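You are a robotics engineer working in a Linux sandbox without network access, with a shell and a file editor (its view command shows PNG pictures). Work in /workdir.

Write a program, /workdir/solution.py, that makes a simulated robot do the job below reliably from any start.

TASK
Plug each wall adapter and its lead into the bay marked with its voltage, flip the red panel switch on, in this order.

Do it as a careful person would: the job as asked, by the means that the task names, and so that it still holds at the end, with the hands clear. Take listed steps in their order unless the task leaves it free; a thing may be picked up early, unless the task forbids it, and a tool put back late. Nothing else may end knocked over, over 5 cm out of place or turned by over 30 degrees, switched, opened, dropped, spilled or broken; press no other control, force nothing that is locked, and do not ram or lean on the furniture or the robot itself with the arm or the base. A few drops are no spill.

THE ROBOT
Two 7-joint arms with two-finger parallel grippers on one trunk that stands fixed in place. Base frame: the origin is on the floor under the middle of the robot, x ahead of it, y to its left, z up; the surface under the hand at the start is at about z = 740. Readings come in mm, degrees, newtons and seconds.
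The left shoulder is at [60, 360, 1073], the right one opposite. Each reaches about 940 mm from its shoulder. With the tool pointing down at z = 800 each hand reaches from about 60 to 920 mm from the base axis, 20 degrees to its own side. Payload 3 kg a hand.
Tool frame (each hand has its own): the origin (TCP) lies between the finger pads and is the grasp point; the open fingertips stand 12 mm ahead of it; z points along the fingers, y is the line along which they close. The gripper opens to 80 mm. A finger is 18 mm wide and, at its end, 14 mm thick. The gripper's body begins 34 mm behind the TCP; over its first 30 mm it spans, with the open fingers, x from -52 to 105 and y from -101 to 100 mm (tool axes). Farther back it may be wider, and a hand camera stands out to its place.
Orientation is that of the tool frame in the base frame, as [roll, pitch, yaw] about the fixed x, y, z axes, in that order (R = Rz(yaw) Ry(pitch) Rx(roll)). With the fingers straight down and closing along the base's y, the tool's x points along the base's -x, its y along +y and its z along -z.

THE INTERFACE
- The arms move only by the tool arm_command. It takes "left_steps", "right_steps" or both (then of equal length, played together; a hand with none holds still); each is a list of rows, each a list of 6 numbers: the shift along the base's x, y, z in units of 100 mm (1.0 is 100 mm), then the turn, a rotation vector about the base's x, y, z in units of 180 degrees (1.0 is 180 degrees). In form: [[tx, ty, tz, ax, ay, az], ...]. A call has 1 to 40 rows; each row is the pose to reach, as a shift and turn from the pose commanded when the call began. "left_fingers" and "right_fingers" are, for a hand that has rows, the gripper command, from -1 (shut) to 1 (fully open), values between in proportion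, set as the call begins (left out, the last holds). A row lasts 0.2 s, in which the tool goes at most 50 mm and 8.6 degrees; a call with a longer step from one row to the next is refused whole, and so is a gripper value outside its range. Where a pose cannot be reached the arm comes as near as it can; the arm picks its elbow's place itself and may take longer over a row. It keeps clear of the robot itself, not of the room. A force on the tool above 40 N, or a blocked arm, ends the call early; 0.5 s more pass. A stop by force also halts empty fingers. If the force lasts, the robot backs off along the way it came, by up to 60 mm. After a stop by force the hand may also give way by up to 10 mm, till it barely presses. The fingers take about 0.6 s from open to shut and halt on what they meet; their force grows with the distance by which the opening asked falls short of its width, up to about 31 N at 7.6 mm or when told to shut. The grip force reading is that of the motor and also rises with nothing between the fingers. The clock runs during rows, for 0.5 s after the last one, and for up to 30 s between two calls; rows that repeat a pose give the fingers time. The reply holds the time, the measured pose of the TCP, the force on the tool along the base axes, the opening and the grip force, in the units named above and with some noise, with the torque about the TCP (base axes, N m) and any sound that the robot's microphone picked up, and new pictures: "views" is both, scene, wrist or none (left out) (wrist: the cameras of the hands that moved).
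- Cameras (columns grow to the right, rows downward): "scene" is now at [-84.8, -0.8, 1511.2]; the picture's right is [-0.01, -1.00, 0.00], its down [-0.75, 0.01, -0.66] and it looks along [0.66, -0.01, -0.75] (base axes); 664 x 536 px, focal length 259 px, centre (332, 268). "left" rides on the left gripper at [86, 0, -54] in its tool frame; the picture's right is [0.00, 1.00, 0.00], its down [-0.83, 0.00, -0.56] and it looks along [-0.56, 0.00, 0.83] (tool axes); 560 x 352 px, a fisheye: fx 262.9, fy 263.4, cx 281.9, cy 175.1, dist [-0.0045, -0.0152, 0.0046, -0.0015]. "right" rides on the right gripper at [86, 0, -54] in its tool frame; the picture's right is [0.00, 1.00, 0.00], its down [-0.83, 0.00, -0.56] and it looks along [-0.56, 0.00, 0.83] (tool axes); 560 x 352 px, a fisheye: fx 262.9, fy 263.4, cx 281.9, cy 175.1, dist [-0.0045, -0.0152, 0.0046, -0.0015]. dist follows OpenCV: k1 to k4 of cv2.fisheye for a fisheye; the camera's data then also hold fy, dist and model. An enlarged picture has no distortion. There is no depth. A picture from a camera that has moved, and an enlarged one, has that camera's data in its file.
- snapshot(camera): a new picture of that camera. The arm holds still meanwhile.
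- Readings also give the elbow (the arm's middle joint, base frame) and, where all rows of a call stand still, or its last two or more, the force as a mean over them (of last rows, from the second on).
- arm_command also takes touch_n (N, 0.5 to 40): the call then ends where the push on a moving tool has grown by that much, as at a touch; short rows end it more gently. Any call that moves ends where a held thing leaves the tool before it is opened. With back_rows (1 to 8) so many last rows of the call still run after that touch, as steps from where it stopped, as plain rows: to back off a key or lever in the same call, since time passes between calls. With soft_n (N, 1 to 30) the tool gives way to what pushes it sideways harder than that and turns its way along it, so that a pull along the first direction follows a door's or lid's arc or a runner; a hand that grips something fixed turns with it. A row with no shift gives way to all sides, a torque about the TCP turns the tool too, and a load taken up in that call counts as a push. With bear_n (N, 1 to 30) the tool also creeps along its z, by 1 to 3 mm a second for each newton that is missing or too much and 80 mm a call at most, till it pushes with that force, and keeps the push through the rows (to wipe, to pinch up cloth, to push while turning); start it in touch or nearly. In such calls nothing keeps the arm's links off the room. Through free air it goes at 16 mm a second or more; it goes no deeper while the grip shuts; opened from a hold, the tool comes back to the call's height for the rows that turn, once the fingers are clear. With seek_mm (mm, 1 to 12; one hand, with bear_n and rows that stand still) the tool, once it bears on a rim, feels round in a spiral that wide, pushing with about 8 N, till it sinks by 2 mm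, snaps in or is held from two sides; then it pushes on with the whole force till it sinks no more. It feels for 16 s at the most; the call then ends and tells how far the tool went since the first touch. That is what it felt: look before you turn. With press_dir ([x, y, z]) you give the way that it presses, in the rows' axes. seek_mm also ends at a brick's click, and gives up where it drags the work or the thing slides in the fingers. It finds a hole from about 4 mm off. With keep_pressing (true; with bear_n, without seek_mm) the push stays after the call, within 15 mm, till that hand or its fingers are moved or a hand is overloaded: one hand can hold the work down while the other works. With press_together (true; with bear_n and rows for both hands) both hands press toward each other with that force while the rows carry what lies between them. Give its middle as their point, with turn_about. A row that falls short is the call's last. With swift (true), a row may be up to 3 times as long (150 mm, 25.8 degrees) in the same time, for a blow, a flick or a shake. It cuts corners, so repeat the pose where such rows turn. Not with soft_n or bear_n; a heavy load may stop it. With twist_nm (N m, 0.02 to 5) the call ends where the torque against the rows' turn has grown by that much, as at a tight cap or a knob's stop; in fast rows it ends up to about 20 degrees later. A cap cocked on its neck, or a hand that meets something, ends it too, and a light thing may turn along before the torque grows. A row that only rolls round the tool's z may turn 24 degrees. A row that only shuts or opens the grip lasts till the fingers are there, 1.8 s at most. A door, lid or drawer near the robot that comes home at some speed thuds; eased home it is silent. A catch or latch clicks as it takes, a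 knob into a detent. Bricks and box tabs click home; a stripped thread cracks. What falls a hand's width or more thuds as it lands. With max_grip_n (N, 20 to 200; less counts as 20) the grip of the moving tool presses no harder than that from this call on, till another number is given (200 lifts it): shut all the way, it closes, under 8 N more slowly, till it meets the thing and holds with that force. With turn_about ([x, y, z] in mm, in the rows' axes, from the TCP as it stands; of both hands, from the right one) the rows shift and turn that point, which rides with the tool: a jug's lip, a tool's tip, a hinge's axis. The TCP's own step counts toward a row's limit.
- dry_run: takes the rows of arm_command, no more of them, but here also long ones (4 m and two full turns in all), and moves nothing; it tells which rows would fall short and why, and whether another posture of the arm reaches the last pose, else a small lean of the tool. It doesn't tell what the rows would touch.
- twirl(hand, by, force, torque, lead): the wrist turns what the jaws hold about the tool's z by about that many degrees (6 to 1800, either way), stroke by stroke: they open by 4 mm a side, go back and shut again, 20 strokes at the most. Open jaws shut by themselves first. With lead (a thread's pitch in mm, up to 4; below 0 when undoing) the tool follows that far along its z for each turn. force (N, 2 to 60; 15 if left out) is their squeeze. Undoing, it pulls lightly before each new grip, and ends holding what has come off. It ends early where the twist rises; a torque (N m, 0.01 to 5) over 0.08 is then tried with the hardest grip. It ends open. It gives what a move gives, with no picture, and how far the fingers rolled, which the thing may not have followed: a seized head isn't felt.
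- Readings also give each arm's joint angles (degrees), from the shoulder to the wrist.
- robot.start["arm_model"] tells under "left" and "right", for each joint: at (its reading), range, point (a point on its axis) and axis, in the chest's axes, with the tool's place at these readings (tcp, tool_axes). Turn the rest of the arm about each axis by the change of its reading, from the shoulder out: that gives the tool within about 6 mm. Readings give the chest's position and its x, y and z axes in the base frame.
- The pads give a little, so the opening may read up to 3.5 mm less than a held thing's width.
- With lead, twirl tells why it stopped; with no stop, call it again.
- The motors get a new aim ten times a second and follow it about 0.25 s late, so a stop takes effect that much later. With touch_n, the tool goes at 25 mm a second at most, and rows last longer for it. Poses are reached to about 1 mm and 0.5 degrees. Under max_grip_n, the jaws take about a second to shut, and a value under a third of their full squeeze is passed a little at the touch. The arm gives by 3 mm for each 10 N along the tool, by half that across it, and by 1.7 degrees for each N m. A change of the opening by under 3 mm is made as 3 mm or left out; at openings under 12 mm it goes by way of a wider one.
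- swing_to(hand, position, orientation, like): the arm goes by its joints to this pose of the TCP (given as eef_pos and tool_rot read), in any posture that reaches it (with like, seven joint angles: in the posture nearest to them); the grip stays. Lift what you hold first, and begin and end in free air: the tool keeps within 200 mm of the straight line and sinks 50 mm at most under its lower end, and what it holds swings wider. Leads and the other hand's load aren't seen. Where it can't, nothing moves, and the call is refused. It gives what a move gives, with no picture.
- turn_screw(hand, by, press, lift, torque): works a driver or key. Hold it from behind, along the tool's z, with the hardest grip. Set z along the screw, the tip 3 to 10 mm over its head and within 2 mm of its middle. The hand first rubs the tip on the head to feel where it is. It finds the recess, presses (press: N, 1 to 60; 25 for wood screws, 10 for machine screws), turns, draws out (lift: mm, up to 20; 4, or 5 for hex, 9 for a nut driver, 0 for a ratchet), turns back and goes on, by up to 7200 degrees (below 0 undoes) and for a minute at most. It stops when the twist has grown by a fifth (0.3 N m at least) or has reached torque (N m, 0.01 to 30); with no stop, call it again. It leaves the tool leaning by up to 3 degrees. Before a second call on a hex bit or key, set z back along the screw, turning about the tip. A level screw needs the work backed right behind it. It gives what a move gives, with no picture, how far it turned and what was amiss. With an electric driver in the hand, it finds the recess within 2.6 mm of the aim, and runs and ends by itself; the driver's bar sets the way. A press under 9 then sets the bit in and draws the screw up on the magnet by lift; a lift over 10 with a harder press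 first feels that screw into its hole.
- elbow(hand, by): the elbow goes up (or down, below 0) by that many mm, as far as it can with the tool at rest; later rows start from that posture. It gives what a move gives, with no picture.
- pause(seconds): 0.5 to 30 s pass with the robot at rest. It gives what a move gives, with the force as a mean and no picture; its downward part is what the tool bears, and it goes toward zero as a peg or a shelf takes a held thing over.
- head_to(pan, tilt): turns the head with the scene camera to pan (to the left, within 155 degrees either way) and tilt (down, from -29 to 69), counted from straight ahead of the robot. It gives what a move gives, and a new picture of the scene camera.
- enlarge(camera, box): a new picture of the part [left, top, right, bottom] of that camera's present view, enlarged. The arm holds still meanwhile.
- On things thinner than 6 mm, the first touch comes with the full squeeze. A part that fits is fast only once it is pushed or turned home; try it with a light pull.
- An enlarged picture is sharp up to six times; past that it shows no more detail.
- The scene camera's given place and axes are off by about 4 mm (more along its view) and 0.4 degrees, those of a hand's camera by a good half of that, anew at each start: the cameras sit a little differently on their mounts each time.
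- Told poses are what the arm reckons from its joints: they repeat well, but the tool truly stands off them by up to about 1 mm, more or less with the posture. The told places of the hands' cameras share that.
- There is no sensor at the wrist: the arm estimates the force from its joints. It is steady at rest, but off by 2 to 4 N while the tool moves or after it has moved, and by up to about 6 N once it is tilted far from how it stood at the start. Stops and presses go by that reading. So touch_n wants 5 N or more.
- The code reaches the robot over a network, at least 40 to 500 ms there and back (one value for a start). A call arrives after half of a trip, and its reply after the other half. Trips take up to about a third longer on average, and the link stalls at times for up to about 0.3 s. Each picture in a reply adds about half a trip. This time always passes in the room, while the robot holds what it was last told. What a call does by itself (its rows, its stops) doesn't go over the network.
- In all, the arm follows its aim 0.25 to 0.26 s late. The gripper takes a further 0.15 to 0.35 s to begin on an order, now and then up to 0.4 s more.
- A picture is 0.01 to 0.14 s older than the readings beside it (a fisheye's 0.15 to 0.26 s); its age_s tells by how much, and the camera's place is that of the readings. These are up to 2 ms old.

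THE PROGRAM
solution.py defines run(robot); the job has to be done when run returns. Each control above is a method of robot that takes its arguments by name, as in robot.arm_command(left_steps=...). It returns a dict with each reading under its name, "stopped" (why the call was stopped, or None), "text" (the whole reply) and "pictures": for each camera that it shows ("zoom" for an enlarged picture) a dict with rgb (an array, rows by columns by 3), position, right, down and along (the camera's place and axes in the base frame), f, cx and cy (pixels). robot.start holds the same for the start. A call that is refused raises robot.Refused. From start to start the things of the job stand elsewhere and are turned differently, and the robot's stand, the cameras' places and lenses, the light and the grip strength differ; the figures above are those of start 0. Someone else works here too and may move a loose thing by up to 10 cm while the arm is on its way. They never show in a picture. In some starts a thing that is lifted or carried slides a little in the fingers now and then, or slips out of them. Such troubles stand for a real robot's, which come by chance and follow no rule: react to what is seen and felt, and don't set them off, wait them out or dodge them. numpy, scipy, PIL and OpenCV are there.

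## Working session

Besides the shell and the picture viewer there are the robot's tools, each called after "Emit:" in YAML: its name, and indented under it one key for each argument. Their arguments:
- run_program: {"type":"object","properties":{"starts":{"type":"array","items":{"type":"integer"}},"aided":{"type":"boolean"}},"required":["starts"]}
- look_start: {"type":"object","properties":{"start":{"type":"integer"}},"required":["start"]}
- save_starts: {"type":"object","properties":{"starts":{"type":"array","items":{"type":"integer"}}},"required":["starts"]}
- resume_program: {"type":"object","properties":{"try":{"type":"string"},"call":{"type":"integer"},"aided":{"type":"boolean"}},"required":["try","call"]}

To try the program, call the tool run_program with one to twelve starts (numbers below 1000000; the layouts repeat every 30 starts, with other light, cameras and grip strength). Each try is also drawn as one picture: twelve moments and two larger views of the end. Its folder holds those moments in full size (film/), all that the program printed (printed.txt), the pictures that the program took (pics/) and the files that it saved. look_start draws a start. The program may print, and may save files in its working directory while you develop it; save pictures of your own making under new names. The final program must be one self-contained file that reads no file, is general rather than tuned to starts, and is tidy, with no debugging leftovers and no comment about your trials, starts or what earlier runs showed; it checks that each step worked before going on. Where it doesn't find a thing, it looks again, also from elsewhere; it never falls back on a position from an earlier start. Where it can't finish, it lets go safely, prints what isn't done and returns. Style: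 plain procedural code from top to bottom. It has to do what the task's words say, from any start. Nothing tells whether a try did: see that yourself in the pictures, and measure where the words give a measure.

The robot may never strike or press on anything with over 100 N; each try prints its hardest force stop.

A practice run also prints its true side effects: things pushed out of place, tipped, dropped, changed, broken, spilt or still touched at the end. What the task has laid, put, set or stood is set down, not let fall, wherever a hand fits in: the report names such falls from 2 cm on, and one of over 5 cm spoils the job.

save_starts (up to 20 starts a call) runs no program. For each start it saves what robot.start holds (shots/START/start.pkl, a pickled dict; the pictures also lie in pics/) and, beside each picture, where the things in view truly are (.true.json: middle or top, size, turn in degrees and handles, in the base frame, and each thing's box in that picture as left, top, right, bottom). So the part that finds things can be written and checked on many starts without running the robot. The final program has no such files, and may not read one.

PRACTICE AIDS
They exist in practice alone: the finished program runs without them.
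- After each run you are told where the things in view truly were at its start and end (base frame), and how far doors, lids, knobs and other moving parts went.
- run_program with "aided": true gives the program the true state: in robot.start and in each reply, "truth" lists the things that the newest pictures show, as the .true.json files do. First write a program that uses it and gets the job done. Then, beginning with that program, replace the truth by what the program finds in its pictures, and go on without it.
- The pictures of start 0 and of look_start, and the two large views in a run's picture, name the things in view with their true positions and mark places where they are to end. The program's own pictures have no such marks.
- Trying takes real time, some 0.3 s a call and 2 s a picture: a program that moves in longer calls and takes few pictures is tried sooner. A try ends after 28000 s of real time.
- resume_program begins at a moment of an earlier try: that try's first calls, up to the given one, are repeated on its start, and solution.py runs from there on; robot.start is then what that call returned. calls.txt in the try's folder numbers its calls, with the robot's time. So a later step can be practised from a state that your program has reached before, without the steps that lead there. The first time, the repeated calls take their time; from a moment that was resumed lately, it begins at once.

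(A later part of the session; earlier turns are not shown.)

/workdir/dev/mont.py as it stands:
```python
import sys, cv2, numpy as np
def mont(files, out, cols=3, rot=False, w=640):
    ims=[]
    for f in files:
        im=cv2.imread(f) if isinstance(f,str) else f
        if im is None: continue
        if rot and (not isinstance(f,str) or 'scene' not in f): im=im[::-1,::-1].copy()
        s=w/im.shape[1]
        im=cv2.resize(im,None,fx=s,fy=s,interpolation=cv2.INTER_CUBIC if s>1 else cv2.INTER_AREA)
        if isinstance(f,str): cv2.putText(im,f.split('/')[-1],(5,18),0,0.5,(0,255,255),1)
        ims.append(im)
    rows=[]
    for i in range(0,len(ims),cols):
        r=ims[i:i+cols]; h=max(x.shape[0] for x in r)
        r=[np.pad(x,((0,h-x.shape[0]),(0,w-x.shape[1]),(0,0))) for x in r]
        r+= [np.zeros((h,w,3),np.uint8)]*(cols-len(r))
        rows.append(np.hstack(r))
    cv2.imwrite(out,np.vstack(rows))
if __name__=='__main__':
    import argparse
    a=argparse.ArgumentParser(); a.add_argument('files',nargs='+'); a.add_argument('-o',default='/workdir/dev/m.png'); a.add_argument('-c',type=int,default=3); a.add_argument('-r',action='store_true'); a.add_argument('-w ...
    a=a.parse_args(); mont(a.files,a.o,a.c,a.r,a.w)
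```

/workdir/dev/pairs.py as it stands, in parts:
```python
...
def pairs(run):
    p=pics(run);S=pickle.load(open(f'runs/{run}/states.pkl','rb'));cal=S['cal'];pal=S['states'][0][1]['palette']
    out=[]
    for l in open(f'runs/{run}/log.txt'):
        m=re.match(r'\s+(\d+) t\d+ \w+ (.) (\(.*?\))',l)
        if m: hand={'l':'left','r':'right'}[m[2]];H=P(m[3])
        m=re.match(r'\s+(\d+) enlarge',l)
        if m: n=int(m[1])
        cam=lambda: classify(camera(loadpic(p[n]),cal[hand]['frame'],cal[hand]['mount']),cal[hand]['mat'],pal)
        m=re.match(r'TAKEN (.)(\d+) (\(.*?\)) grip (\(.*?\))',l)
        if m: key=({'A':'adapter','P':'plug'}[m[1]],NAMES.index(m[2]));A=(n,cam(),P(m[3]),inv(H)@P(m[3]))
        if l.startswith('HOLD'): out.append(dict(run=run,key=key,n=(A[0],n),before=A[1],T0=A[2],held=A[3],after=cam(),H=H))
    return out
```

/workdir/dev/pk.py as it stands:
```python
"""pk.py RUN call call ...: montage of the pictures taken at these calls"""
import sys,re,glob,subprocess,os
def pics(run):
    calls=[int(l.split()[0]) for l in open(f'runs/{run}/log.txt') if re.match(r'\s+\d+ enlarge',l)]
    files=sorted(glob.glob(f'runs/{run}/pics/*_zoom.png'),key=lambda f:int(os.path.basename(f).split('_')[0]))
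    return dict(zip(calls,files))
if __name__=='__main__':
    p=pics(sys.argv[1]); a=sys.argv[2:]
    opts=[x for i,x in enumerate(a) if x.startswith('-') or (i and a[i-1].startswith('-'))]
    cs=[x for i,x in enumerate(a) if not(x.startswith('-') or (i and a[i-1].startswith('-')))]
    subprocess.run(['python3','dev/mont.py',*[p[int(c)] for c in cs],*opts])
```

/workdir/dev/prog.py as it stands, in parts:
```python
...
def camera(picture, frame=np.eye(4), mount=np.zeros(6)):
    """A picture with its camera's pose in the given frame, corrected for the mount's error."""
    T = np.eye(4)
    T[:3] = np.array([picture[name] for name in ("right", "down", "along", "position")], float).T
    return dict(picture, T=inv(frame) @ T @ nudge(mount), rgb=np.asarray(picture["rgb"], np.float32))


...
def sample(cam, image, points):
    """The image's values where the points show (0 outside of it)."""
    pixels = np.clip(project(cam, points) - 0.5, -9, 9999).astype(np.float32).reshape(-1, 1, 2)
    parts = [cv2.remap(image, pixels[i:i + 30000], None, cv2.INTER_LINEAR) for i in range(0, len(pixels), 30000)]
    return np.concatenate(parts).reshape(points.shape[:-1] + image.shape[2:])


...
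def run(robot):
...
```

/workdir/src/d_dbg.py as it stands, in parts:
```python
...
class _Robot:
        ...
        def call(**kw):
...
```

View /workdir/dev/m.png

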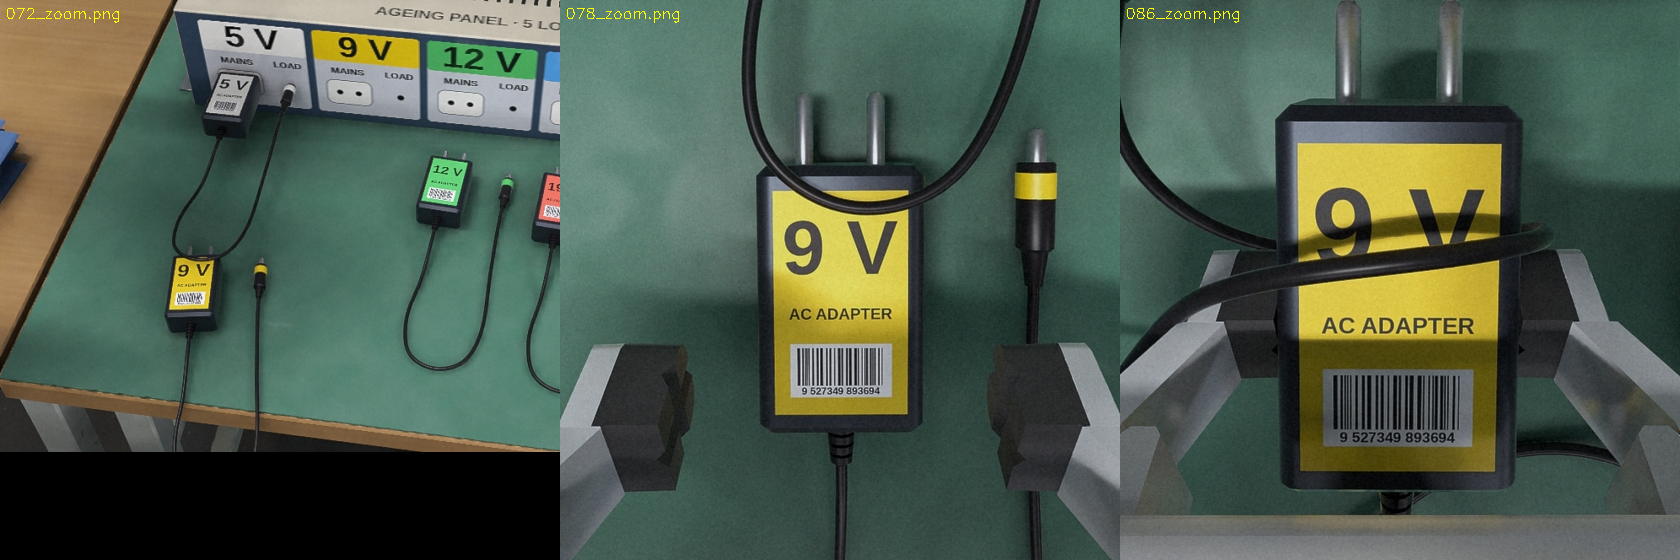

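```bash
cd /workdir && for s in 2 13 39 40 41; do echo "== $s"; python3 dev/lg.py 010_start$s -j | cut -c1-200; done
```

```text
== 2
SV@22 A19(-72 210 6) A15(-87 95 -16) A12(-84 329 5) A9(-115 605 -21) A5(-102 436 1) P19(-48 156 5) P15(-85 36 -15) P12(-62 275 5) P9(-118 546 -21) P5(-84 380 1)  -> A5 aside for 9
SV@36 A5(-169 493 0)  -> A9 IN for 9
SV@54 A9*(-29 0 0) P9(-122 535 -20)  -> A5 aside for 9
!! adapter for bay 5: the left hand ended 53 mm and 2 degrees off: stopped in row 7 (left hand): the force on the tool passed its limit at 46 N
SV@72 A5(-169 521 8) P9(-151 554 44)  -> L9 aside for 9
!! lead for bay 4: no free stretch of it shows
SV@80  -> A5 aside for 9
SV@95 A5(-161 492 -0) P9(-196 541 67)  -> P9 IN for 9
!! plug for bay 4: there is no room for the hand
SV@103  -> P9 IN for 9
!! plug for bay 4: the fingers met something on the way down
SV@114  -> P9 IN for 9
!! plug for bay 4: it doesnt show between the fingers
SV@127  -> L9 aside for 9
!! lead for bay 4: no free stretch of it shows
SV@135  -> P9 IN for 9
!! plug for bay 4: it doesnt show between the fingers
SV@147  -> L9 aside for 9
!! lead for bay 4: no free stretch of it shows
SV@155  -> P9 IN for 9
!! plug for bay 4: it doesnt show between the fingers
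SV@177 P9(-150 541 16)  -> L9 aside for 9
!! lead for bay 4: the left hand ended 33 mm and 0 degrees off: None
!! Stopped: the left hand ended 32 mm and 0 degrees off: None
== 13
SV@22 A19(-159 229 6) A15(-129 120 -6) A12(-155 336 8) A9(-128 587 -9) A5(-141 445 11) P19(-133 175 4) P15(-115 62 -5) P12(-129 283 7) P9(-118 529 -8) P5(-112 394 11)  -> A12 IN for 12
SV@40 A12*(-30 1 -1)  -> A19 aside for 12
SV@54 A19(-179 228 0)  -> P12 IN for 12
SV@72 P12*(-11 0 0)  -> A15 IN for 15
SV@90 A15*(-30 0 0) P15(-115 59 -24)  -> P15 IN for 15
SV@108 A19(-173 225 9) P15*(-10 0 1)  -> P19 aside for 19
SV@122 P19(-150 143 -1)  -> A19 IN for 19
!! adapter for bay 1: the right hand ended 42 mm and 2 degrees off: stopped in row 5 (right hand): the force on the tool passed its limit at 44 N
!! Stopped: the right hand ended 36 mm and 2 degrees off: stopped in row 2 (right hand): the force on the tool passed its limit at 60 N
== 39
SV@22 A19(-98 232 -4) A15(-156 102 36) A12(-168 338 -5) A9(-94 614 -15) A5(-115 439 24) P19(-82 174 -3) P15(-106 68 34) P12(-155 281 -4) P9(-91 556 -14) P5(-76 395 24)  -> P5 aside for 12
SV@36 P5(-196 401 27)  -> A12 IN for 12
SV@54 A12*(-30 0 -0)  -> P12 IN for 12
SV@73 P12*(-10 -0 -0)  -> P9 aside for 5
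SV@87 P9(-186 603 17)  -> A5 IN for 5
SV@105 A5*(-30 -0 0) P5(-192 404 -33)  -> P5 IN for 5
SV@124 P5*(-11 -0 -2)  -> A9 IN for 9
SV@142 A9*(-30 -0 0) P9(-183 591 17)  -> P9 IN for 9
!! plug for bay 4: it doesnt show between the fingers
SV@154 P9(-183 594 36)  -> P9 IN for 9
!! plug for bay 4: the left hand ended 11 mm and 2 degrees off: None
!! Stopped: the left hand ended 23 mm and 1 degrees off: stopped in row 2 (left hand): the force on the tool passed its limit at 43 N
== 40
SV@22 A19(-115 190 38) A15(-102 69 1) A12(-126 340 12) A9(-166 575 -6) A5(-80 458 7) P19(-66 156 36) P15(-82 14 2) P12(-97 289 12) P9(-154 517 -6) P5(-55 404 8)  -> A5 IN for 5
SV@40 A5*(-30 0 0) P5(-55 403 -0)  -> P5 IN for 5
SV@58 P5*(-11 -0 -1)  -> A9 IN for 9
SV@76 A9*(-30 -0 0) P9(-154 504 -16)  -> P9 IN for 9
SV@94 P9*(-12 0 -1) P5*(-11 -0 -3)  -> P12 aside for 12
SV@108 P12(-148 280 17)  -> A12 IN for 12
SV@126 A12*(-30 -0 0) P5*(-11 0 1)  -> P12 IN for 12
SV@144 P12*(-10 -0 1) P5*(-11 -0 -3)  -> A19 aside for 15
SV@158 A19(-201 144 0)  -> P19 aside for 15
SV@172 P19(-148 203 16)  -> A15 IN for 15
SV@190 A15*(-30 -0 0) P15(-102 24 -30)  -> P15 IN for 15
SV@208 A19(-165 160 19) P19(-141 204 34) P15*(-12 0 0)  -> A19 aside for 19
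SV@223 A19(-147 123 -2) P19(-134 187 43) P15*(-11 -1 5)  -> P19 aside for 19
!! plug for bay 1: it isnt where it was
SV@231  -> P19 aside for 19
SV@246 A19(-141 145 -23) P19(-159 211 45)  -> A19 IN for 19
SV@265 A19*(-31 0 -1) P19(-152 197 104)  -> L19 aside for 19
!! lead for bay 1: no free stretch of it shows
SV@273  -> L19 aside for 19
!! lead for bay 1: no free stretch of it shows
SV@281  -> L19 aside for 19
!! lead for bay 1: no free stretch of it shows
SV@289  -> L19 aside for 19
!! lead for bay 1: no free stretch of it shows
SV@297  -> L19 aside for 19
!! lead for bay 1: no free stretch of it shows
SV@305  -> None for 
== 41
SV@22 A19(-146 230 -2) A15(-132 47 31) A12(-155 338 -4) A9(-74 575 -27) A5(-156 459 -7) P19(-129 173 -1) P15(-88 9 30) P12(-140 281 -3) P9(-83 516 -25) P5(-144 401 -7)  -> A12 IN for 12
SV@40 A12*(-30 -0 -0) P12(-140 278 4)  -> A19 aside for 12
SV@54 A19(-188 220 -1)  -> P12 IN for 12
SV@72 P12*(-11 -0 1)  -> A15 IN for 15
SV@90 A15*(-30 -0 1) P15(-86 8 -32)  -> P15 IN for 15
SV@108 A19(-171 215 11) P15*(-10 -0 0)  -> A19 aside for 19
SV@123 A19(-151 238 1)  -> A19 IN for 19
SV@142 A19*(-30 0 -1) P19(-132 160 -14)  -> P19 IN for 19
SV@160 P19*(-10 0 0)  -> A9 aside for 5
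SV@174 A9(-160 606 -0)  -> P9 aside for 5
SV@188 P9(-148 514 -15)  -> A5 IN for 5
SV@206 A5*(-30 -0 0) P5(-144 398 -22)  -> P5 IN for 5
SV@224 P5*(-11 0 1)  -> A9 IN for 9
SV@243 A9*(-30 -0 0) P9(-151 500 -42)  -> P9 IN for 9
!! plug for bay 4: it doesnt show between the fingers
SV@267 P9(-145 540 6)  -> P9 IN for 9
!! plug for bay 4: it doesnt show between the fingers
SV@290 P9(-152 507 -0)  -> L9 aside for 9
!! lead for bay 4: the left hand ended 109 mm and 5 degrees off: None
!! Stopped: the left hand ended 26 mm and 2 degrees off: None
```

```bash
cd /workdir && for s in 8 15 37 36 16; do echo "== $s"; python3 dev/lg.py 010_start$s -j | cut -c1-160; done
```

```text
== 8
SV@22 A19(-106 223 13) A15(-109 42 2) A12(-126 333 9) A9(-111 597 -26) A5(-135 440 15) P19(-75 172 12) P15(-89 -13 3) P12(-100 280 10) P9(-118 538 -23) P5(-104 
SV@36 P19(-156 174 28)  -> P19 aside for 19
SV@50 P19(-149 137 9)  -> A19 IN for 19
SV@68 A19*(-29 0 0) P19(-149 133 21)  -> P19 IN for 19
!! plug for bay 1: it slipped out of the fingers
SV@81  -> P19 IN for 19
SV@99 P19*(-10 -0 1)  -> A15 IN for 15
!! adapter for bay 2: it stopped 1.3 mm short
SV@125 A15(-146 41 -2) P19(-125 118 -18) P15(-90 -10 -28)  -> P19 IN for 19
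SV@143 P19*(-10 -0 0)  -> A15 IN for 15
!! adapter for bay 2: it doesnt show between the fingers
SV@177 P15(-92 -9 -44) MISSING [A15]  -> P12 aside for 12
SV@203 P12(-145 278 12) A15(-150 88 0)  -> A12 IN for 12
SV@238 A12*(-29 -0 1) MISSING [A15]  -> P12 IN for 12
SV@274 P12*(-10 -0 -1) MISSING [A15]  -> A9 IN for 9
!! adapter for bay 4: it slipped out of the fingers
SV@304 A9(-116 606 -27) MISSING [A15]  -> A9 IN for 9
SV@339 A9*(-29 0 -0) P9(-124 528 -26) MISSING [A15]  -> P9 IN for 9
SV@374 P9*(-12 -0 1) MISSING [A15]  -> A5 IN for 5
SV@404 A5*(-29 -0 0) P5(-103 390 -13) A15(-150 87 0)  -> P5 IN for 5
SV@439 P5*(-11 -0 -1) MISSING [A15]
LIMIT
!! LIMIT; plugged 8
SWITCH True
!! Done: all is plugged in and the switch is on
== 15
SV@22 A19(-124 197 -5) A15(-103 55 -24) A12(-97 330 -1) A9(-104 567 15) A5(-144 442 -8) P19(-110 140 -6) P15(-108 -4 -25) P12(-80 274 -1) P9(-71 518 17) P5(-134
SV@37 A19(-172 268 -4)  -> A15 IN for 15
SV@55 A15*(-30 0 -1) P15(-110 -4 -46)  -> P15 IN for 15
SV@73 P15*(-10 0 -1)  -> A19 IN for 19
!! adapter for bay 1: it doesnt show between the fingers
SV@90 A19(-148 241 2)  -> A19 IN for 19
SV@108 A19*(-31 0 0) P19(-110 136 -0)  -> P19 IN for 19
!! plug for bay 1: the fingers met something on the way down
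SV@119  -> P19 IN for 19
SV@138 A19(-20 102 90) P19*(-10 1 -3)  -> P12 aside for 12
SV@152 P12(-151 275 12)  -> A12 IN for 12
SV@170 A12*(-31 -0 -0)  -> P12 IN for 12
SV@188 P12*(-12 -0 1)  -> A9 aside for 5
SV@202 A9(-183 604 0)  -> P9 aside for 5
SV@216 P9(-150 527 2)  -> A5 IN for 5
SV@234 A5*(-30 -0 0) P5(-134 382 -40)  -> P5 IN for 5
SV@252 P5*(-13 -1 3)  -> A9 IN for 9
SV@271 A9*(-30 -0 1) P9(-150 516 3)  -> P9 IN for 9
SV@289 P9*(-10 -0 2)  -> None for 
== 37
SV@22 A19(-130 232 4) A15(-88 76 -27) A12(-135 335 2) A9(-75 568 -1) A5(-79 459 -5) P19(-107 177 4) P15(-98 18 -27) P12(-116 280 0) P9(-57 512 -0) P5(-66 401 -5
SV@40 A15*(-29 0 -0)  -> P15 IN for 15
SV@59 P15*(-10 0 0)  -> P19 aside for 19
SV@73 P19(-148 144 2)  -> A19 IN for 19
!! adapter for bay 1: it stopped 2.1 mm short
SV@95 A19(-150 221 -0) P19(-149 142 15)  -> A19 IN for 19
!! adapter for bay 1: it stopped 2.4 mm short
SV@117 P19(-148 140 29)  -> P19 aside for 19
SV@131 P19(-168 168 13)  -> A19 IN for 19
!! adapter for bay 1: it stopped 2.3 mm short
SV@153 P19(-165 168 48)  -> P19 aside for 19
SV@167 P19(-146 164 9)  -> A19 IN for 19
!! adapter for bay 1: it stopped 2.3 mm short
SV@189 P19(-145 163 20)  -> P19 aside for 19
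SV@203 P19(-148 126 2)  -> P12 aside for 12
SV@217 P12(-150 282 3)  -> P5 aside for 12
SV@231 P5(-149 400 11)  -> A12 IN for 12
SV@249 A12*(-29 -0 0) P12(-148 280 11)  -> P12 IN for 12
SV@267 P12*(-10 0 0)  -> A9 aside for 5
SV@281 A9(-160 617 -1)  -> A9 aside for 5
SV@295 A9(-150 620 -0)  -> A9 aside for 5
SV@309  -> A9 aside for 5
SV@323  -> A9 aside for 5
SV@337  -> A9 aside for 5
SV@351  -> A9 aside for 5
SV@365  -> A9 aside for 5
SV@379  -> A9 aside for 5
SV@393  -> A9 aside for 5
SV@407  -> A9 aside for 5
SV@421  -> A9 aside for 5
SV@435
LIMIT
!! LIMIT; plugged 4
SWITCH True
!! Done: all is plugged in and the switch is on
== 36
SV@22 A19(-158 187 12) A15(-90 26 -20) A12(-68 338 -4) A9(-116 581 -33) A5(-151 441 2) P19(-129 136 11) P15(-93 -33 -20) P12(-54 281 -4) P9(-130 524 -34) P5(-13
SV@36 A15(-166 30 0)  -> A19 IN for 19
SV@54 A19*(-29 0 0) P19(-129 133 24)  -> P19 IN for 19
!! plug for bay 1: the fingers met something on the way down
SV@65  -> P19 IN for 19
!! plug for bay 1: the fingers met something on the way down
SV@76  -> L19 aside for 19
SV@88 P19(-163 113 5)  -> P19 IN for 19
SV@106 P19*(-10 -0 1)  -> P12 aside for 15
SV@120 P12(-149 279 9)  -> A15 IN for 15
!! adapter for bay 2: it slipped out of the fingers
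SV@133  -> A15 IN for 15
SV@151 A15*(-30 0 0) P15(-94 -33 -50)  -> P15 IN for 15
SV@169 P15*(-10 -0 1)  -> A12 IN for 12
SV@187 A12*(-31 -0 0)  -> P12 IN for 12
SV@206 P12*(-10 -0 1)  -> A9 IN for 9
SV@224 A9*(-29 -0 -0) P9(-138 514 -33)  -> P9 IN for 9
SV@243 P9*(-10 -0 2)  -> A5 IN for 5
SV@261 A5*(-29 -0 1) P5(-132 384 -24)  -> P5 IN for 5
!! plug for bay 5: it doesnt show between the fingers
SV@283 P5(-169 382 -18)  -> P5 IN for 5
SV@302 P5*(-12 1 -3)  -> None for 
SWITCH True
!! Done: all is plugged in and the switch is on
== 16
SV@24 A19(-86 209 22) A15(-118 66 30) A12(-104 328 2) A9(-113 552 15) A5(-149 445 -8) P19(-48 164 22) P15(-75 27 32) P12(-84 273 3) P9(-80 503 14) P5(-140 387 -
SV@38 P12(-146 269 13)  -> A12 IN for 12
SV@56 A12*(-29 -0 0)  -> P12 IN for 12
SV@74 P12*(-11 -0 -0)  -> A9 aside for 5
SV@88 A9(-158 606 1)  -> A5 IN for 5
SV@107 A5*(-30 0 -0)  -> P5 IN for 5
SV@125 P9(-80 506 -9) P5*(-11 -0 -1)  -> P9 aside for 9
!! plug for bay 4: it doesnt show between the fingers
SV@137  -> P9 aside for 9
SV@151 P9(-146 480 -5)  -> A9 IN for 9
SV@170 A9*(-29 -0 0)  -> P9 IN for 9
SV@189 P9*(-10 0 -1) P5*(-12 -1 4)  -> A19 aside for 15
SV@215 A19(-149 269 1) P5(-49 351 0)  -> L5 aside for 5
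!! lead for bay 5: the fingers shut to 0.0 mm
SV@226 P5*(-12 -1 4)  -> P19 aside for 15
SV@240 P19(-148 142 -1)  -> A15 IN for 15
SV@258 A15*(-30 -0 0) P15(-74 28 -28)  -> P15 IN for 15
SV@276 P15*(-10 0 -0)  -> A19 IN for 19
SV@294 A19*(-29 0 0) P19(-148 134 0)  -> P19 IN for 19
SV@312 P19*(-10 -0 -0)  -> None for 
SWITCH True
!! Done: all is plugged in and the switch is on
```

```bash
cd /workdir && cat > dev/sv.py <<'EOF'
"""sv.py RUN call...: plan views (panel frame) of the surveys ending at these calls"""
import sys,pickle,json,cv2,numpy as np
sys.path.insert(0,'dev')
from pk import pics
from mont import mont
import prog as P
def load(f):
    j=json.load(open(f.replace('.png','.json'))); j['rgb']=cv2.imread(f)[...,::-1]; return j
def plan(run,call,ys=(-110,690),xs=(-370,30),s=1.0,z=750):
    st=pickle.load(open(f'runs/{run}/states.pkl','rb')); cal=st['cal']['scene']; p=pics(run)
    out=0
    X,Y=np.meshgrid(np.arange(xs[1],xs[0],-1/s),np.arange(ys[1],ys[0],-1/s),indexing='ij')
    pts=np.stack([X,Y,0*X+z],-1)
    for c,m in ((call-1,Y>=290),(call,Y<290)):
        j=load(p[c]); cam=P.camera(j,cal['frame'],cal['mount'])
        out=out+P.sample(cam,cam['rgb'],pts)*m[...,None]
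    im=np.clip(out,0,255).astype(np.uint8)[...,::-1].copy(); im=cv2.convertScaleAbs(im,alpha=1.25)
    cv2.putText(im,f'{run[4:]} @{call}',(5,im.shape[0]-6),0,0.5,(0,255,255),1)
    return im
if __name__=='__main__':
    ims=[];run=None;ys=(-110,690)
    for a in sys.argv[1:]:
        if a=='L':ys=(260,700)
        elif a=='R':ys=(-110,330)
        elif '_' in a: run=a
        else: ims.append(plan(run,int(a),ys))
    mont(ims,'dev/m.png',2 if ys[1]-ys[0]>500 else 4,w=ims[0].shape[1])
EOF
cat runs/010_start42/pics/072_zoom.json | head -c 600; python3 dev/sv.py L 010_start2 36 54 72 95 010_start41 224 243 267 290 010_start39 124 142 154
```

```text
{"position": [-85.8, 11.2, 1511.0], "right": [0.1422, -0.9898, 0.0], "down": [-0.7431, -0.1067, -0.6606], "along": [0.6539, 0.0939, -0.7507], "f": 1280.5, "cx": 504.5, "cy": 255.1, "age_s": 0.032}
```

View /workdir/dev/m.png

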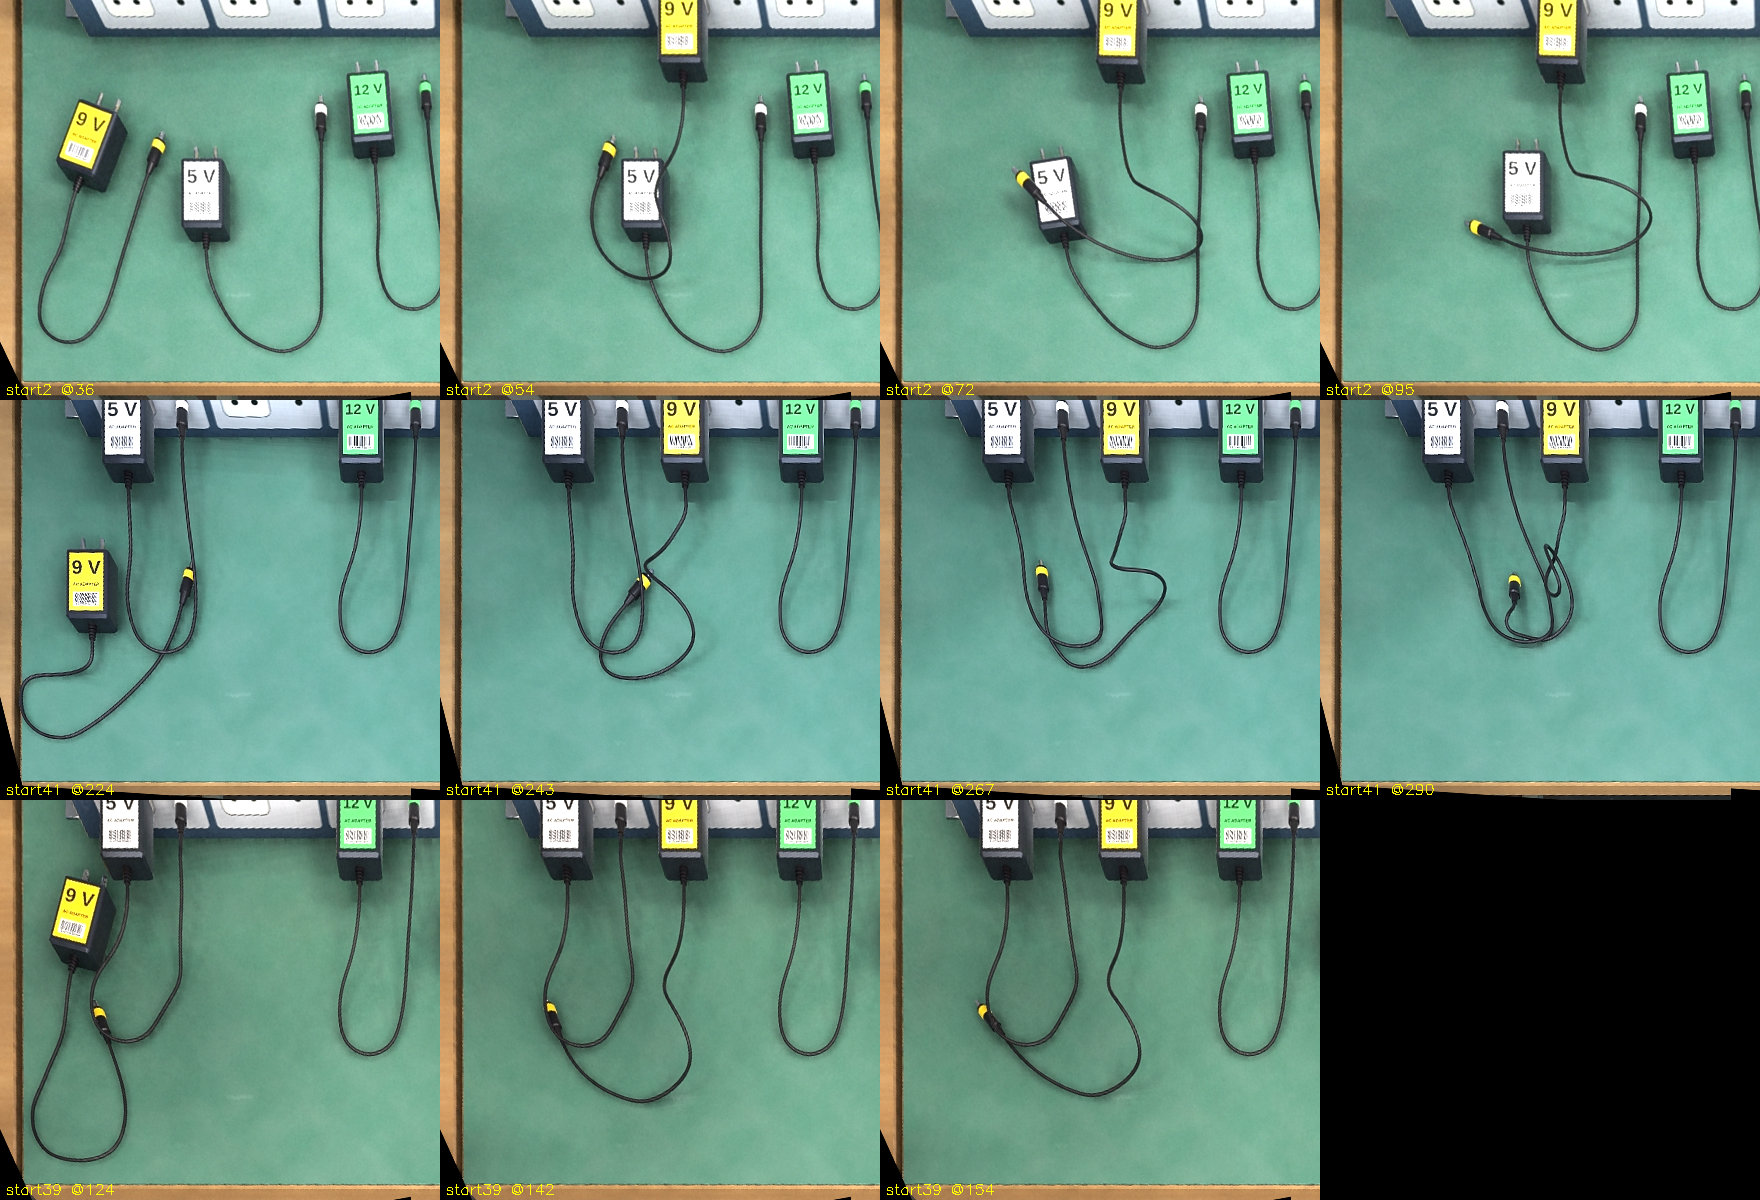

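```bash
cd /workdir && python3 dev/sv.py R 010_start37 73 95 010_start15 73 108 010_start8 99 177 010_start36 54 151 && cp dev/m.png dev/m1.png; python3 dev/lg.py 010_start37 74 92 | cut -c1-190;  python3 dev/lg.py 010_start36 56 63 | cut -c1-190; python3 dev/lg.py 010_start15 109 136 | cut -c1-170
```

```text
74 t133 swi r (-139.8 231.8 934.6 y3.8 l29.9 r0.1) F [-1.6 -0.5 1.4] w 17.5
75 t134 arm r (-140.3 230.8 820.6 y4.3 l30.1 r0.0) F [0.4 -0.1 1.2] w 52.5 {f} off [-0.3 -0.4 0.2] 0.3
76 enlarge
77 t136 arm r (-140.7 230.6 792.4 y4.3 l30.1 r0.0) F [-1.0 -0.2 3.4] w 52.5 off [-0.1 -0.7 0. ] 0.1
78 t139 arm r (-141.0 230.4 758.6 y4.3 l30.1 r0.0) F [-1.3 -1.8 1.4] w 52.5 {touch_n: 9} off [-0.4 -0.9 0.2] 0.1
79 t140 arm r (-141.0 230.5 758.7 y4.3 l30.1 r0.0) F [-1.5 -1.1 1.4] w 41.6 {f}
80 enlarge
TAKEN A19 (-130.6 231.7 754.0 y4.3 l-0.0 r0.0) grip (-10.3 -0.2 4.6 y0.0 l30.0 r-0.0) was (-130.6 232.0 754.0 y4.3 l-0.0 r0.0) true [-130.2  231.   754. ] yaw -86.0 tilt 90
81 t144 arm r (-86.0 112.2 796.3 y0.4 l30.0 r-0.1) F [-1.8 1.3 0.4] w 41.6 off [-1.1 -0.6 0.6] 0.3
82 enlarge
HOLD A19 (-75.0 112.7 789.9 y0.3 l-6.6 r-0.1) grip (-10.8 -0.2 5.1 y0.0 l36.6 r-0.0) true [-75.2 112.  790. ] yaw -90.0 tilt 83
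83 t147 arm r (-66.2 112.1 785.1 y0.3 l36.5 r-0.2) F [-1.2 0.8 0.9] w 41.6 off [-0.9 -0.7 0. ] 0.2
84 t149 arm r (-54.8 112.6 785.3 y0.4 l36.5 r-0.1) F [-4.1 0.3 2.3] w 41.6 {touch_n: 11} off [-1.5 -0.2 0.2] 0.3
85 t152 arm r (-43.5 113.0 785.3 y0.5 l36.3 r-0.0) F [-28.6 -5.5 3.1] w 41.6 {touch_n: 38} off [-10.2 0.4 0. ] 0.3
86 t153 arm r (-43.5 112.6 785.1 y0.9 l36.5 r-0.1) F [-1.5 1.3 -0.4] w 41.6 {touch_n: 38} off [ 0. -0.4 -0.2] 0.4
87 enlarge
HOLD A19 (-32.6 113.0 780.3 y0.8 l0.0 r-0.0) grip (-10.8 -0.2 4.9 y0.0 l36.5 r-0.0) true [-33.2 113.  780. ] yaw -89.0 tilt 90
!! adapter for bay 1: it stopped 2.1 mm short
88 t156 arm r (-76.0 112.1 785.4 y0.8 l36.5 r-0.1) F [-0.3 0.7 0.1] w 41.6 {touch_n: 35} off [-0.6 -0.5 0.3] 0.1
SPOT (-150.0 222.0 754.0 y0.0 l-0.0 r0.0)
89 t159 arm r (-161.3 221.4 786.1 y0.3 l36.4 r-0.2) F [-1.1 -0.4 0.4] w 41.6 off [-0.5 -0.5 0.7] 0.2
90 t161 arm r (-161.8 221.1 760.2 y0.3 l36.4 r-0.2) F [-0.5 0.3 1.4] w 41.6 {touch_n: 9} off [-0.5 -0.3 0.5] 0.0
91 t162 arm r (-161.8 221.1 760.3 y0.3 l36.4 r-0.2) F [-0.4 0.3 2.2] w 52.8 {f}
92 t164 arm r (-162.5 219.6 935.6 y0.3 l36.3 r-0.2) F [-0.8 -0.6 0.3] w 52.8 off [-0.7 -1.5 0.6] 0.1
56 t100 arm r (-133.7 130.5 817.9 y24.3 l24.8 r0.0) F [-1.1 -0.1 1.6] w 17.8 {f} off [0. 0. 0.1] 0.2
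57 enlarge
58 t101 arm r (-131.7 132.4 790.4 y26.2 l24.7 r-0.0) F [-0.2 -0.8 -0.8] w 17.8 off [0.4 0.1 0.6] 0.3
59 t104 arm r (-132.1 132.7 764.1 y26.2 l24.8 r0.0) F [-1.1 -0.3 2.9] w 17.6 {touch_n: 9} [stopped in row 2 (right hand): TOUCH] off [-0. 0.4 8.3] 0.2
60 t105 arm r (-131.8 132.4 763.1 y26.3 l25.0 r0.0) F [-1.6 0.7 3.1] w 17.8 {touch_n: 9} [stopped in row 3 (right hand): TOUCH] off [0.3 0.1 7.3] 0.0
!! plug for bay 1: the fingers met something on the way down
61 t106 arm r (-131.7 132.4 763.0 y26.3 l24.9 r-0.0) F [-1.4 1.0 3.5] w 17.6 {f}
62 t107 arm r (-131.8 132.0 933.7 y26.3 l24.8 r-0.0) F [-2.6 0.8 -0.2] w 17.8 off [-0.1 -0.4 -1.3] 0.1
63 t109 swi r (-23.9 -112.2 1039.8 y-0.2 l15.0 r0.1) F [-1.7 0.2 1.4] w 17.8
109 t201 swi r (-113.0 136.3 935.3 y-0.7 l25.0 r-0.2) F [1.0 -1.3 1.5] w 52.7
110 t203 arm r (-113.3 136.0 817.5 y-0.1 l24.9 r-0.1) F [-0.6 1.2 0.7] w 17.8 {f} off [-0.2 -0.4 -0.3] 0.3
111 enlarge
112 t204 arm r (-113.2 136.3 789.8 y-1.4 l24.9 r0.5) F [-0.5 1.6 1.8] w 17.8 off [ 0.2 -0. 0. ] 0.7
113 t207 arm r (-112.3 135.5 761.4 y-1.3 l25.5 r0.1) F [1.7 -0.3 4.6] w 17.8 {touch_n: 9} [stopped in row 4 (right hand): TOUCH] off [ 1.1 -0.8 5.6] 0.7
114 t209 arm r (-112.4 136.6 758.3 y-1.7 l24.9 r-0.1) F [1.7 -0.3 8.7] w 18.1 {touch_n: 9} off [1. 0.3 2.5] 0.1
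!! plug for bay 1: the fingers met something on the way down
115 t210 arm r (-112.5 136.6 757.9 y-1.8 l24.8 r-0.1) F [1.9 0.1 7.7] w 17.8 {f}
116 t211 arm r (-114.0 137.1 934.7 y-1.8 l24.5 r0.1) F [1.3 0.4 0.8] w 17.8 off [-1.5 0.5 -0.3] 0.4
117 t214 swi r (-23.4 -212.9 1039.8 y0.3 l15.2 r0.2) F [0.1 1.8 -0.3] w 17.8
SV@119
JOB (P19 (True,)) for 19
120 t219 swi r (-115.2 138.8 935.1 y3.5 l24.9 r-0.2) F [0.3 -0.5 1.2] w 17.8
121 t221 arm r (-115.1 137.6 817.2 y3.7 l25.1 r0.1) F [1.2 0.1 0.9] w 17.8 {f} off [ 0.1 -0.7 -0.6] 0.2
122 enlarge
123 t222 arm r (-113.3 138.5 789.3 y1.1 l25.2 r0.1) F [-0.2 -0.1 0.6] w 17.8 off [-0. -0.2 -0.5] 0.2
124 t225 arm r (-111.7 138.3 760.4 y1.4 l25.7 r-0.2) F [1.6 0.8 5.0] w 17.8 {touch_n: 9} [stopped in row 5 (right hand): TOUCH] off [ 1.6 -0.4 4.6] 0.7
125 t227 arm r (-111.7 138.0 757.7 y1.1 l25.3 r-0.1) F [4.1 -0.3 9.8] w 18.1 {touch_n: 9} off [ 1.6 -0.7 1.9] 0.3
126 t228 arm r (-111.6 138.1 757.9 y1.1 l25.3 r-0.2) F [4.1 -0.7 8.8] w 10.0 {f}
127 enlarge
TAKEN P19 (-109.8 138.9 745.6 y1.1 l-0.0 r0.0) grip (-2.2 -1.1 12.2 y0.1 l25.2 r-0.2) was (-110.3 138.8 745.6 y1.1 l-0.0 r0.0) true [-110.4  138.1  746. ] yaw -90.0 tilt 
128 t232 arm r (-75.0 59.0 793.8 y-0.0 l25.1 r-0.3) F [-0.1 0.5 0.9] w 9.7  [heard: pop] off [-0.3 -0.9 -1.1] 0.2
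129 enlarge
HOLD P19 (-73.7 59.7 781.5 y-0.1 l-0.1 r-0.1) grip (-1.7 -0.9 12.2 y0.1 l25.2 r-0.2) true [-74.2  59.2 783. ] yaw -92.0 tilt 91
130 t235 arm r (-29.1 59.6 791.2 y-0.0 l25.1 r-0.2) F [-0.8 0.9 1.5] w 10.0 off [ 0.1 -0.5 -1. ] 0.1
131 t237 arm r (-19.7 60.8 791.0 y0.1 l24.8 r-0.0) F [-5.5 1.8 0.2] w 10.0 {touch_n: 11} off [-2.5 0.7 -1.2] 0.4
132 t239 arm r (-12.9 61.0 790.3 y0.2 l24.6 r-0.1) F [-7.7 1.2 2.3] w 9.7 {touch_n: 38} [heard: snap] off [-2.8 0.2 -0.7] 0.2
133 t240 arm r (-12.9 61.0 790.1 y0.2 l24.3 r-0.2) F [-0.8 1.3 2.7] w 9.7 {touch_n: 38} off [ 0. 0. -0.2] 0.3
134 t241 arm r (-13.0 60.6 788.9 y0.2 l24.3 r-0.2) F [-0.3 0.8 1.3] w 17.8 {f}
135 t243 arm r (-13.8 59.7 934.1 y0.1 l23.9 r-0.1) F [-0.3 0.1 1.6] w 17.8 off [-0.8 -0.9 -0.9] 0.4
136 t245 swi r (-23.6 -212.5 1039.6 y0.1 l14.9 r0.0) F [0.0 1.1 0.4] w 17.8Traceback (most recent call last):
  File "/workdir/dev/sv.py", line 26, in <module>
    else: ims.append(plan(run,int(a),ys))
                     ~~~~^^^^^^^^^^^^^^^
  File "/workdir/dev/sv.py", line 15, in plan
    j=load(p[c]); cam=P.camera(j,cal['frame'],cal['mount'])
           ~^^^
KeyError: 177
```

View /workdir/dev/m1.png

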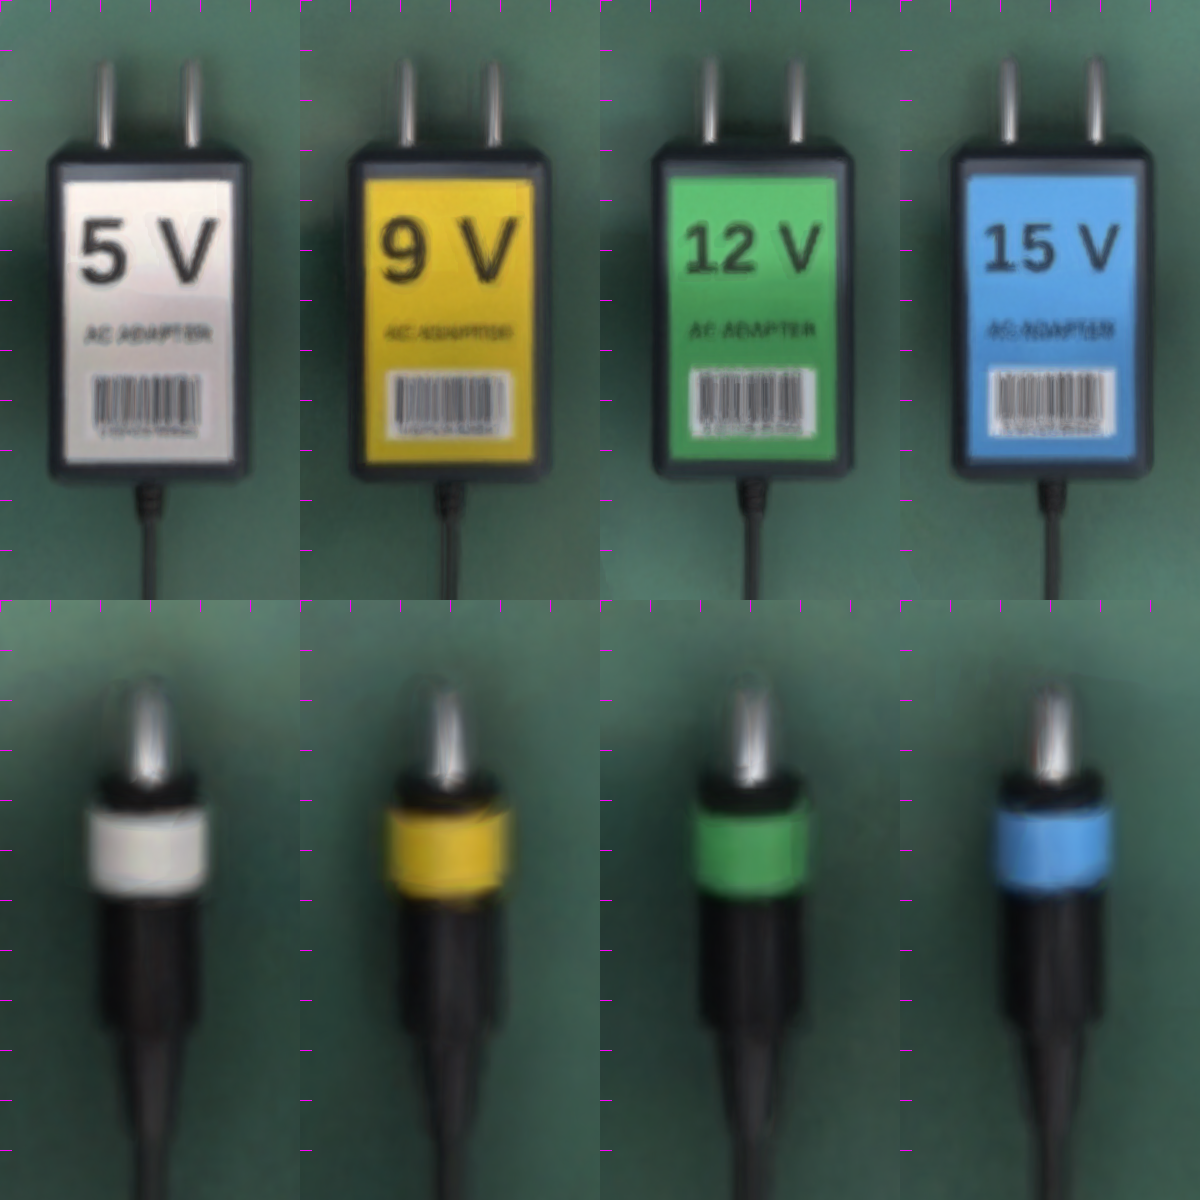

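```bash
cd /workdir && python3 dev/sv.py R 010_start37 73 95 010_start15 73 108 010_start8 99 143 010_start36 54 151 && cp dev/m.png dev/m1.png; python3 dev/pk.py 010_start37 82 87 -c 2 -w 400; python3 dev/lg.py 010_start8 100 160 | grep -v "enlarge\|swi " | cut -c1-170 | sed -n '6,20p;36,60p'
```

```text
107 t194 arm r (-119.6 40.9 763.9 y2.5 l29.6 r-0.0) F [1.0 -0.5 1.7] w 53.3 {touch_n: 9} off [ 0.1 -1.1 -0.5] 0.4
108 t201 arm r (-119.5 41.7 763.9 y2.5 l29.5 r-0.0) F [-0.4 -1.8 2.6] w 42.9 {f}
TAKEN A15 (-109.4 41.9 754.0 y2.2 l-0.0 r0.0) grip (-10.6 0.5 9.8 y0.2 l29.5 r0.2) was (-109.7 42.4 754.0 y2.4 l-0.0 r0.0) true [-109.5   42.5  754. ] yaw -88.0 tilt 90
110 t205 arm r (-84.8 225.0 800.3 y0.0 l29.4 r0.3) F [0.0 -1.7 1.3] w 42.9  [heard: pop] off [ 0.4 -0.5 -0.6] 0.2
HOLD A15 (-74.6 224.9 790.4 y-0.1 l0.0 r0.2) grip (-10.7 0.5 9.8 y0.2 l29.4 r0.2) true [-75.5 224.5 790. ] yaw -90.0 tilt 90
112 t208 arm r (-65.1 225.6 788.8 y0.1 l28.9 r0.2) F [0.3 -1.7 0.0] w 42.9 off [ 0.2 0.1 -1. ] 0.5
113 t210 arm r (-53.2 225.3 790.1 y0.1 l29.1 r0.2) F [-1.2 -1.0 1.9] w 42.9 {touch_n: 11} off [ 0.1 -0.2 0.3] 0.3
114 t213 arm r (-42.6 225.6 790.1 y0.2 l28.5 r0.3) F [-23.2 -7.3 5.4] w 43.2 {touch_n: 38} off [-9.4 0.3 0. ] 0.6
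115 t214 arm r (-42.8 225.5 790.1 y0.5 l28.3 r0.4) F [-2.8 -2.3 3.9] w 43.2 {touch_n: 38} off [-0.2 -0.1 0. ] 0.4
HOLD A15 (-32.1 225.6 780.3 y0.4 l-0.3 r0.3) grip (-11.0 0.5 9.7 y0.2 l28.6 r0.3) true [-32.5 225.5 780. ] yaw -90.0 tilt 90
!! adapter for bay 2: it stopped 1.3 mm short
117 t217 arm r (-75.9 225.3 789.0 y0.6 l28.1 r0.3) F [0.5 -2.3 2.0] w 43.2 {touch_n: 35} off [-0.4 -0.2 -1.1] 0.2
SPOT (-150.0 42.0 754.0 y0.0 l-0.0 r0.0)
118 t221 arm r (-161.1 42.1 788.5 y0.4 l28.4 r0.2) F [0.6 -1.7 0.9] w 43.2 off [-0.1 -0.4 -0.5] 0.2
119 t223 arm r (-160.8 42.5 766.5 y0.6 l28.0 r-0.1) F [2.9 -1.4 9.5] w 43.2 {touch_n: 9} off [0.3 0.4 2. ] 0.5
138 t254 arm r (-16.9 60.6 790.9 y-0.4 l25.3 r0.7) F [-0.3 -3.1 -0.8] w 9.6 {touch_n: 38} off [-0.1 -0. -0.1] 0.2
139 t255 arm r (-16.9 60.6 790.9 y-0.4 l25.3 r0.7) F [-0.2 -2.5 -0.2] w 17.7 {f}
140 t257 arm r (-16.8 60.4 935.2 y-0.4 l25.2 r0.7) F [-0.1 -1.5 -0.1] w 17.7 off [ 0.1 -0.2 0.2] 0.1
SV@143 P19*(-10 -0 0)
JOB (A15 (True,)) for 15
145 t266 arm r (-155.5 41.4 820.8 y-2.6 l30.1 r-0.1) F [-1.7 -2.3 1.4] w 52.5 {f} off [0.8 0.1 0.4] 0.1
147 t268 arm r (-158.5 42.2 792.4 y-2.6 l30.1 r-0.1) F [0.9 -2.0 2.3] w 52.5 off [ 0.5 -0.3 0. ] 0.1
148 t270 arm r (-158.1 42.1 759.3 y-2.6 l30.0 r-0.0) F [-1.1 -1.2 1.9] w 52.5 {touch_n: 9} off [ 0.9 -0.4 0.9] 0.0
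149 t272 arm r (-158.0 42.0 759.3 y-2.6 l30.0 r-0.1) F [-1.4 -1.4 1.7] w 42.6 {f}
TAKEN A15 (-149.3 42.7 754.0 y-3.4 l-0.0 r0.0) grip (-9.3 -0.7 5.2 y0.7 l30.0 r0.1) was (-149.0 42.0 754.0 y-2.6 l-0.0 r0.0) true [-148.5   41.5  756. ] yaw -94.0 tilt 89
151 t277 arm r (-83.5 224.2 796.3 y1.0 l29.8 r-0.2) F [-0.3 -1.4 1.2] w 42.1 off [ 0.3 -0.2 0. ] 0.4
!! adapter for bay 2: it doesnt show between the fingers
153 t278 arm r (-82.8 223.9 796.5 y1.0 l29.8 r-0.2) F [0.4 -1.6 0.0] w 42.1 {touch_n: 35} off [ 0.7 -0.3 0.2] 0.0
SPOT (-160.0 90.0 754.0 y0.0 l-0.0 r0.0)
154 t282 arm r (-168.2 89.4 796.8 y1.3 l29.9 r-0.1) F [3.4 2.2 0.2] w 41.9 off [1.1 0. 0.3] 0.5
155 t284 arm r (-167.1 88.7 761.2 y1.4 l29.6 r-0.1) F [2.2 -0.1 3.6] w 41.9 {touch_n: 9} off [ 1.1 -0.7 1.1] 0.3
156 t286 arm r (-166.4 89.0 760.1 y1.5 l29.6 r-0.1) F [1.6 -1.2 2.6] w 52.8 {f}
157 t288 arm r (-165.5 88.2 935.7 y1.4 l29.5 r-0.1) F [-0.2 -1.5 2.0] w 52.8 off [ 0.9 -0.8 0.7] 0.1
```

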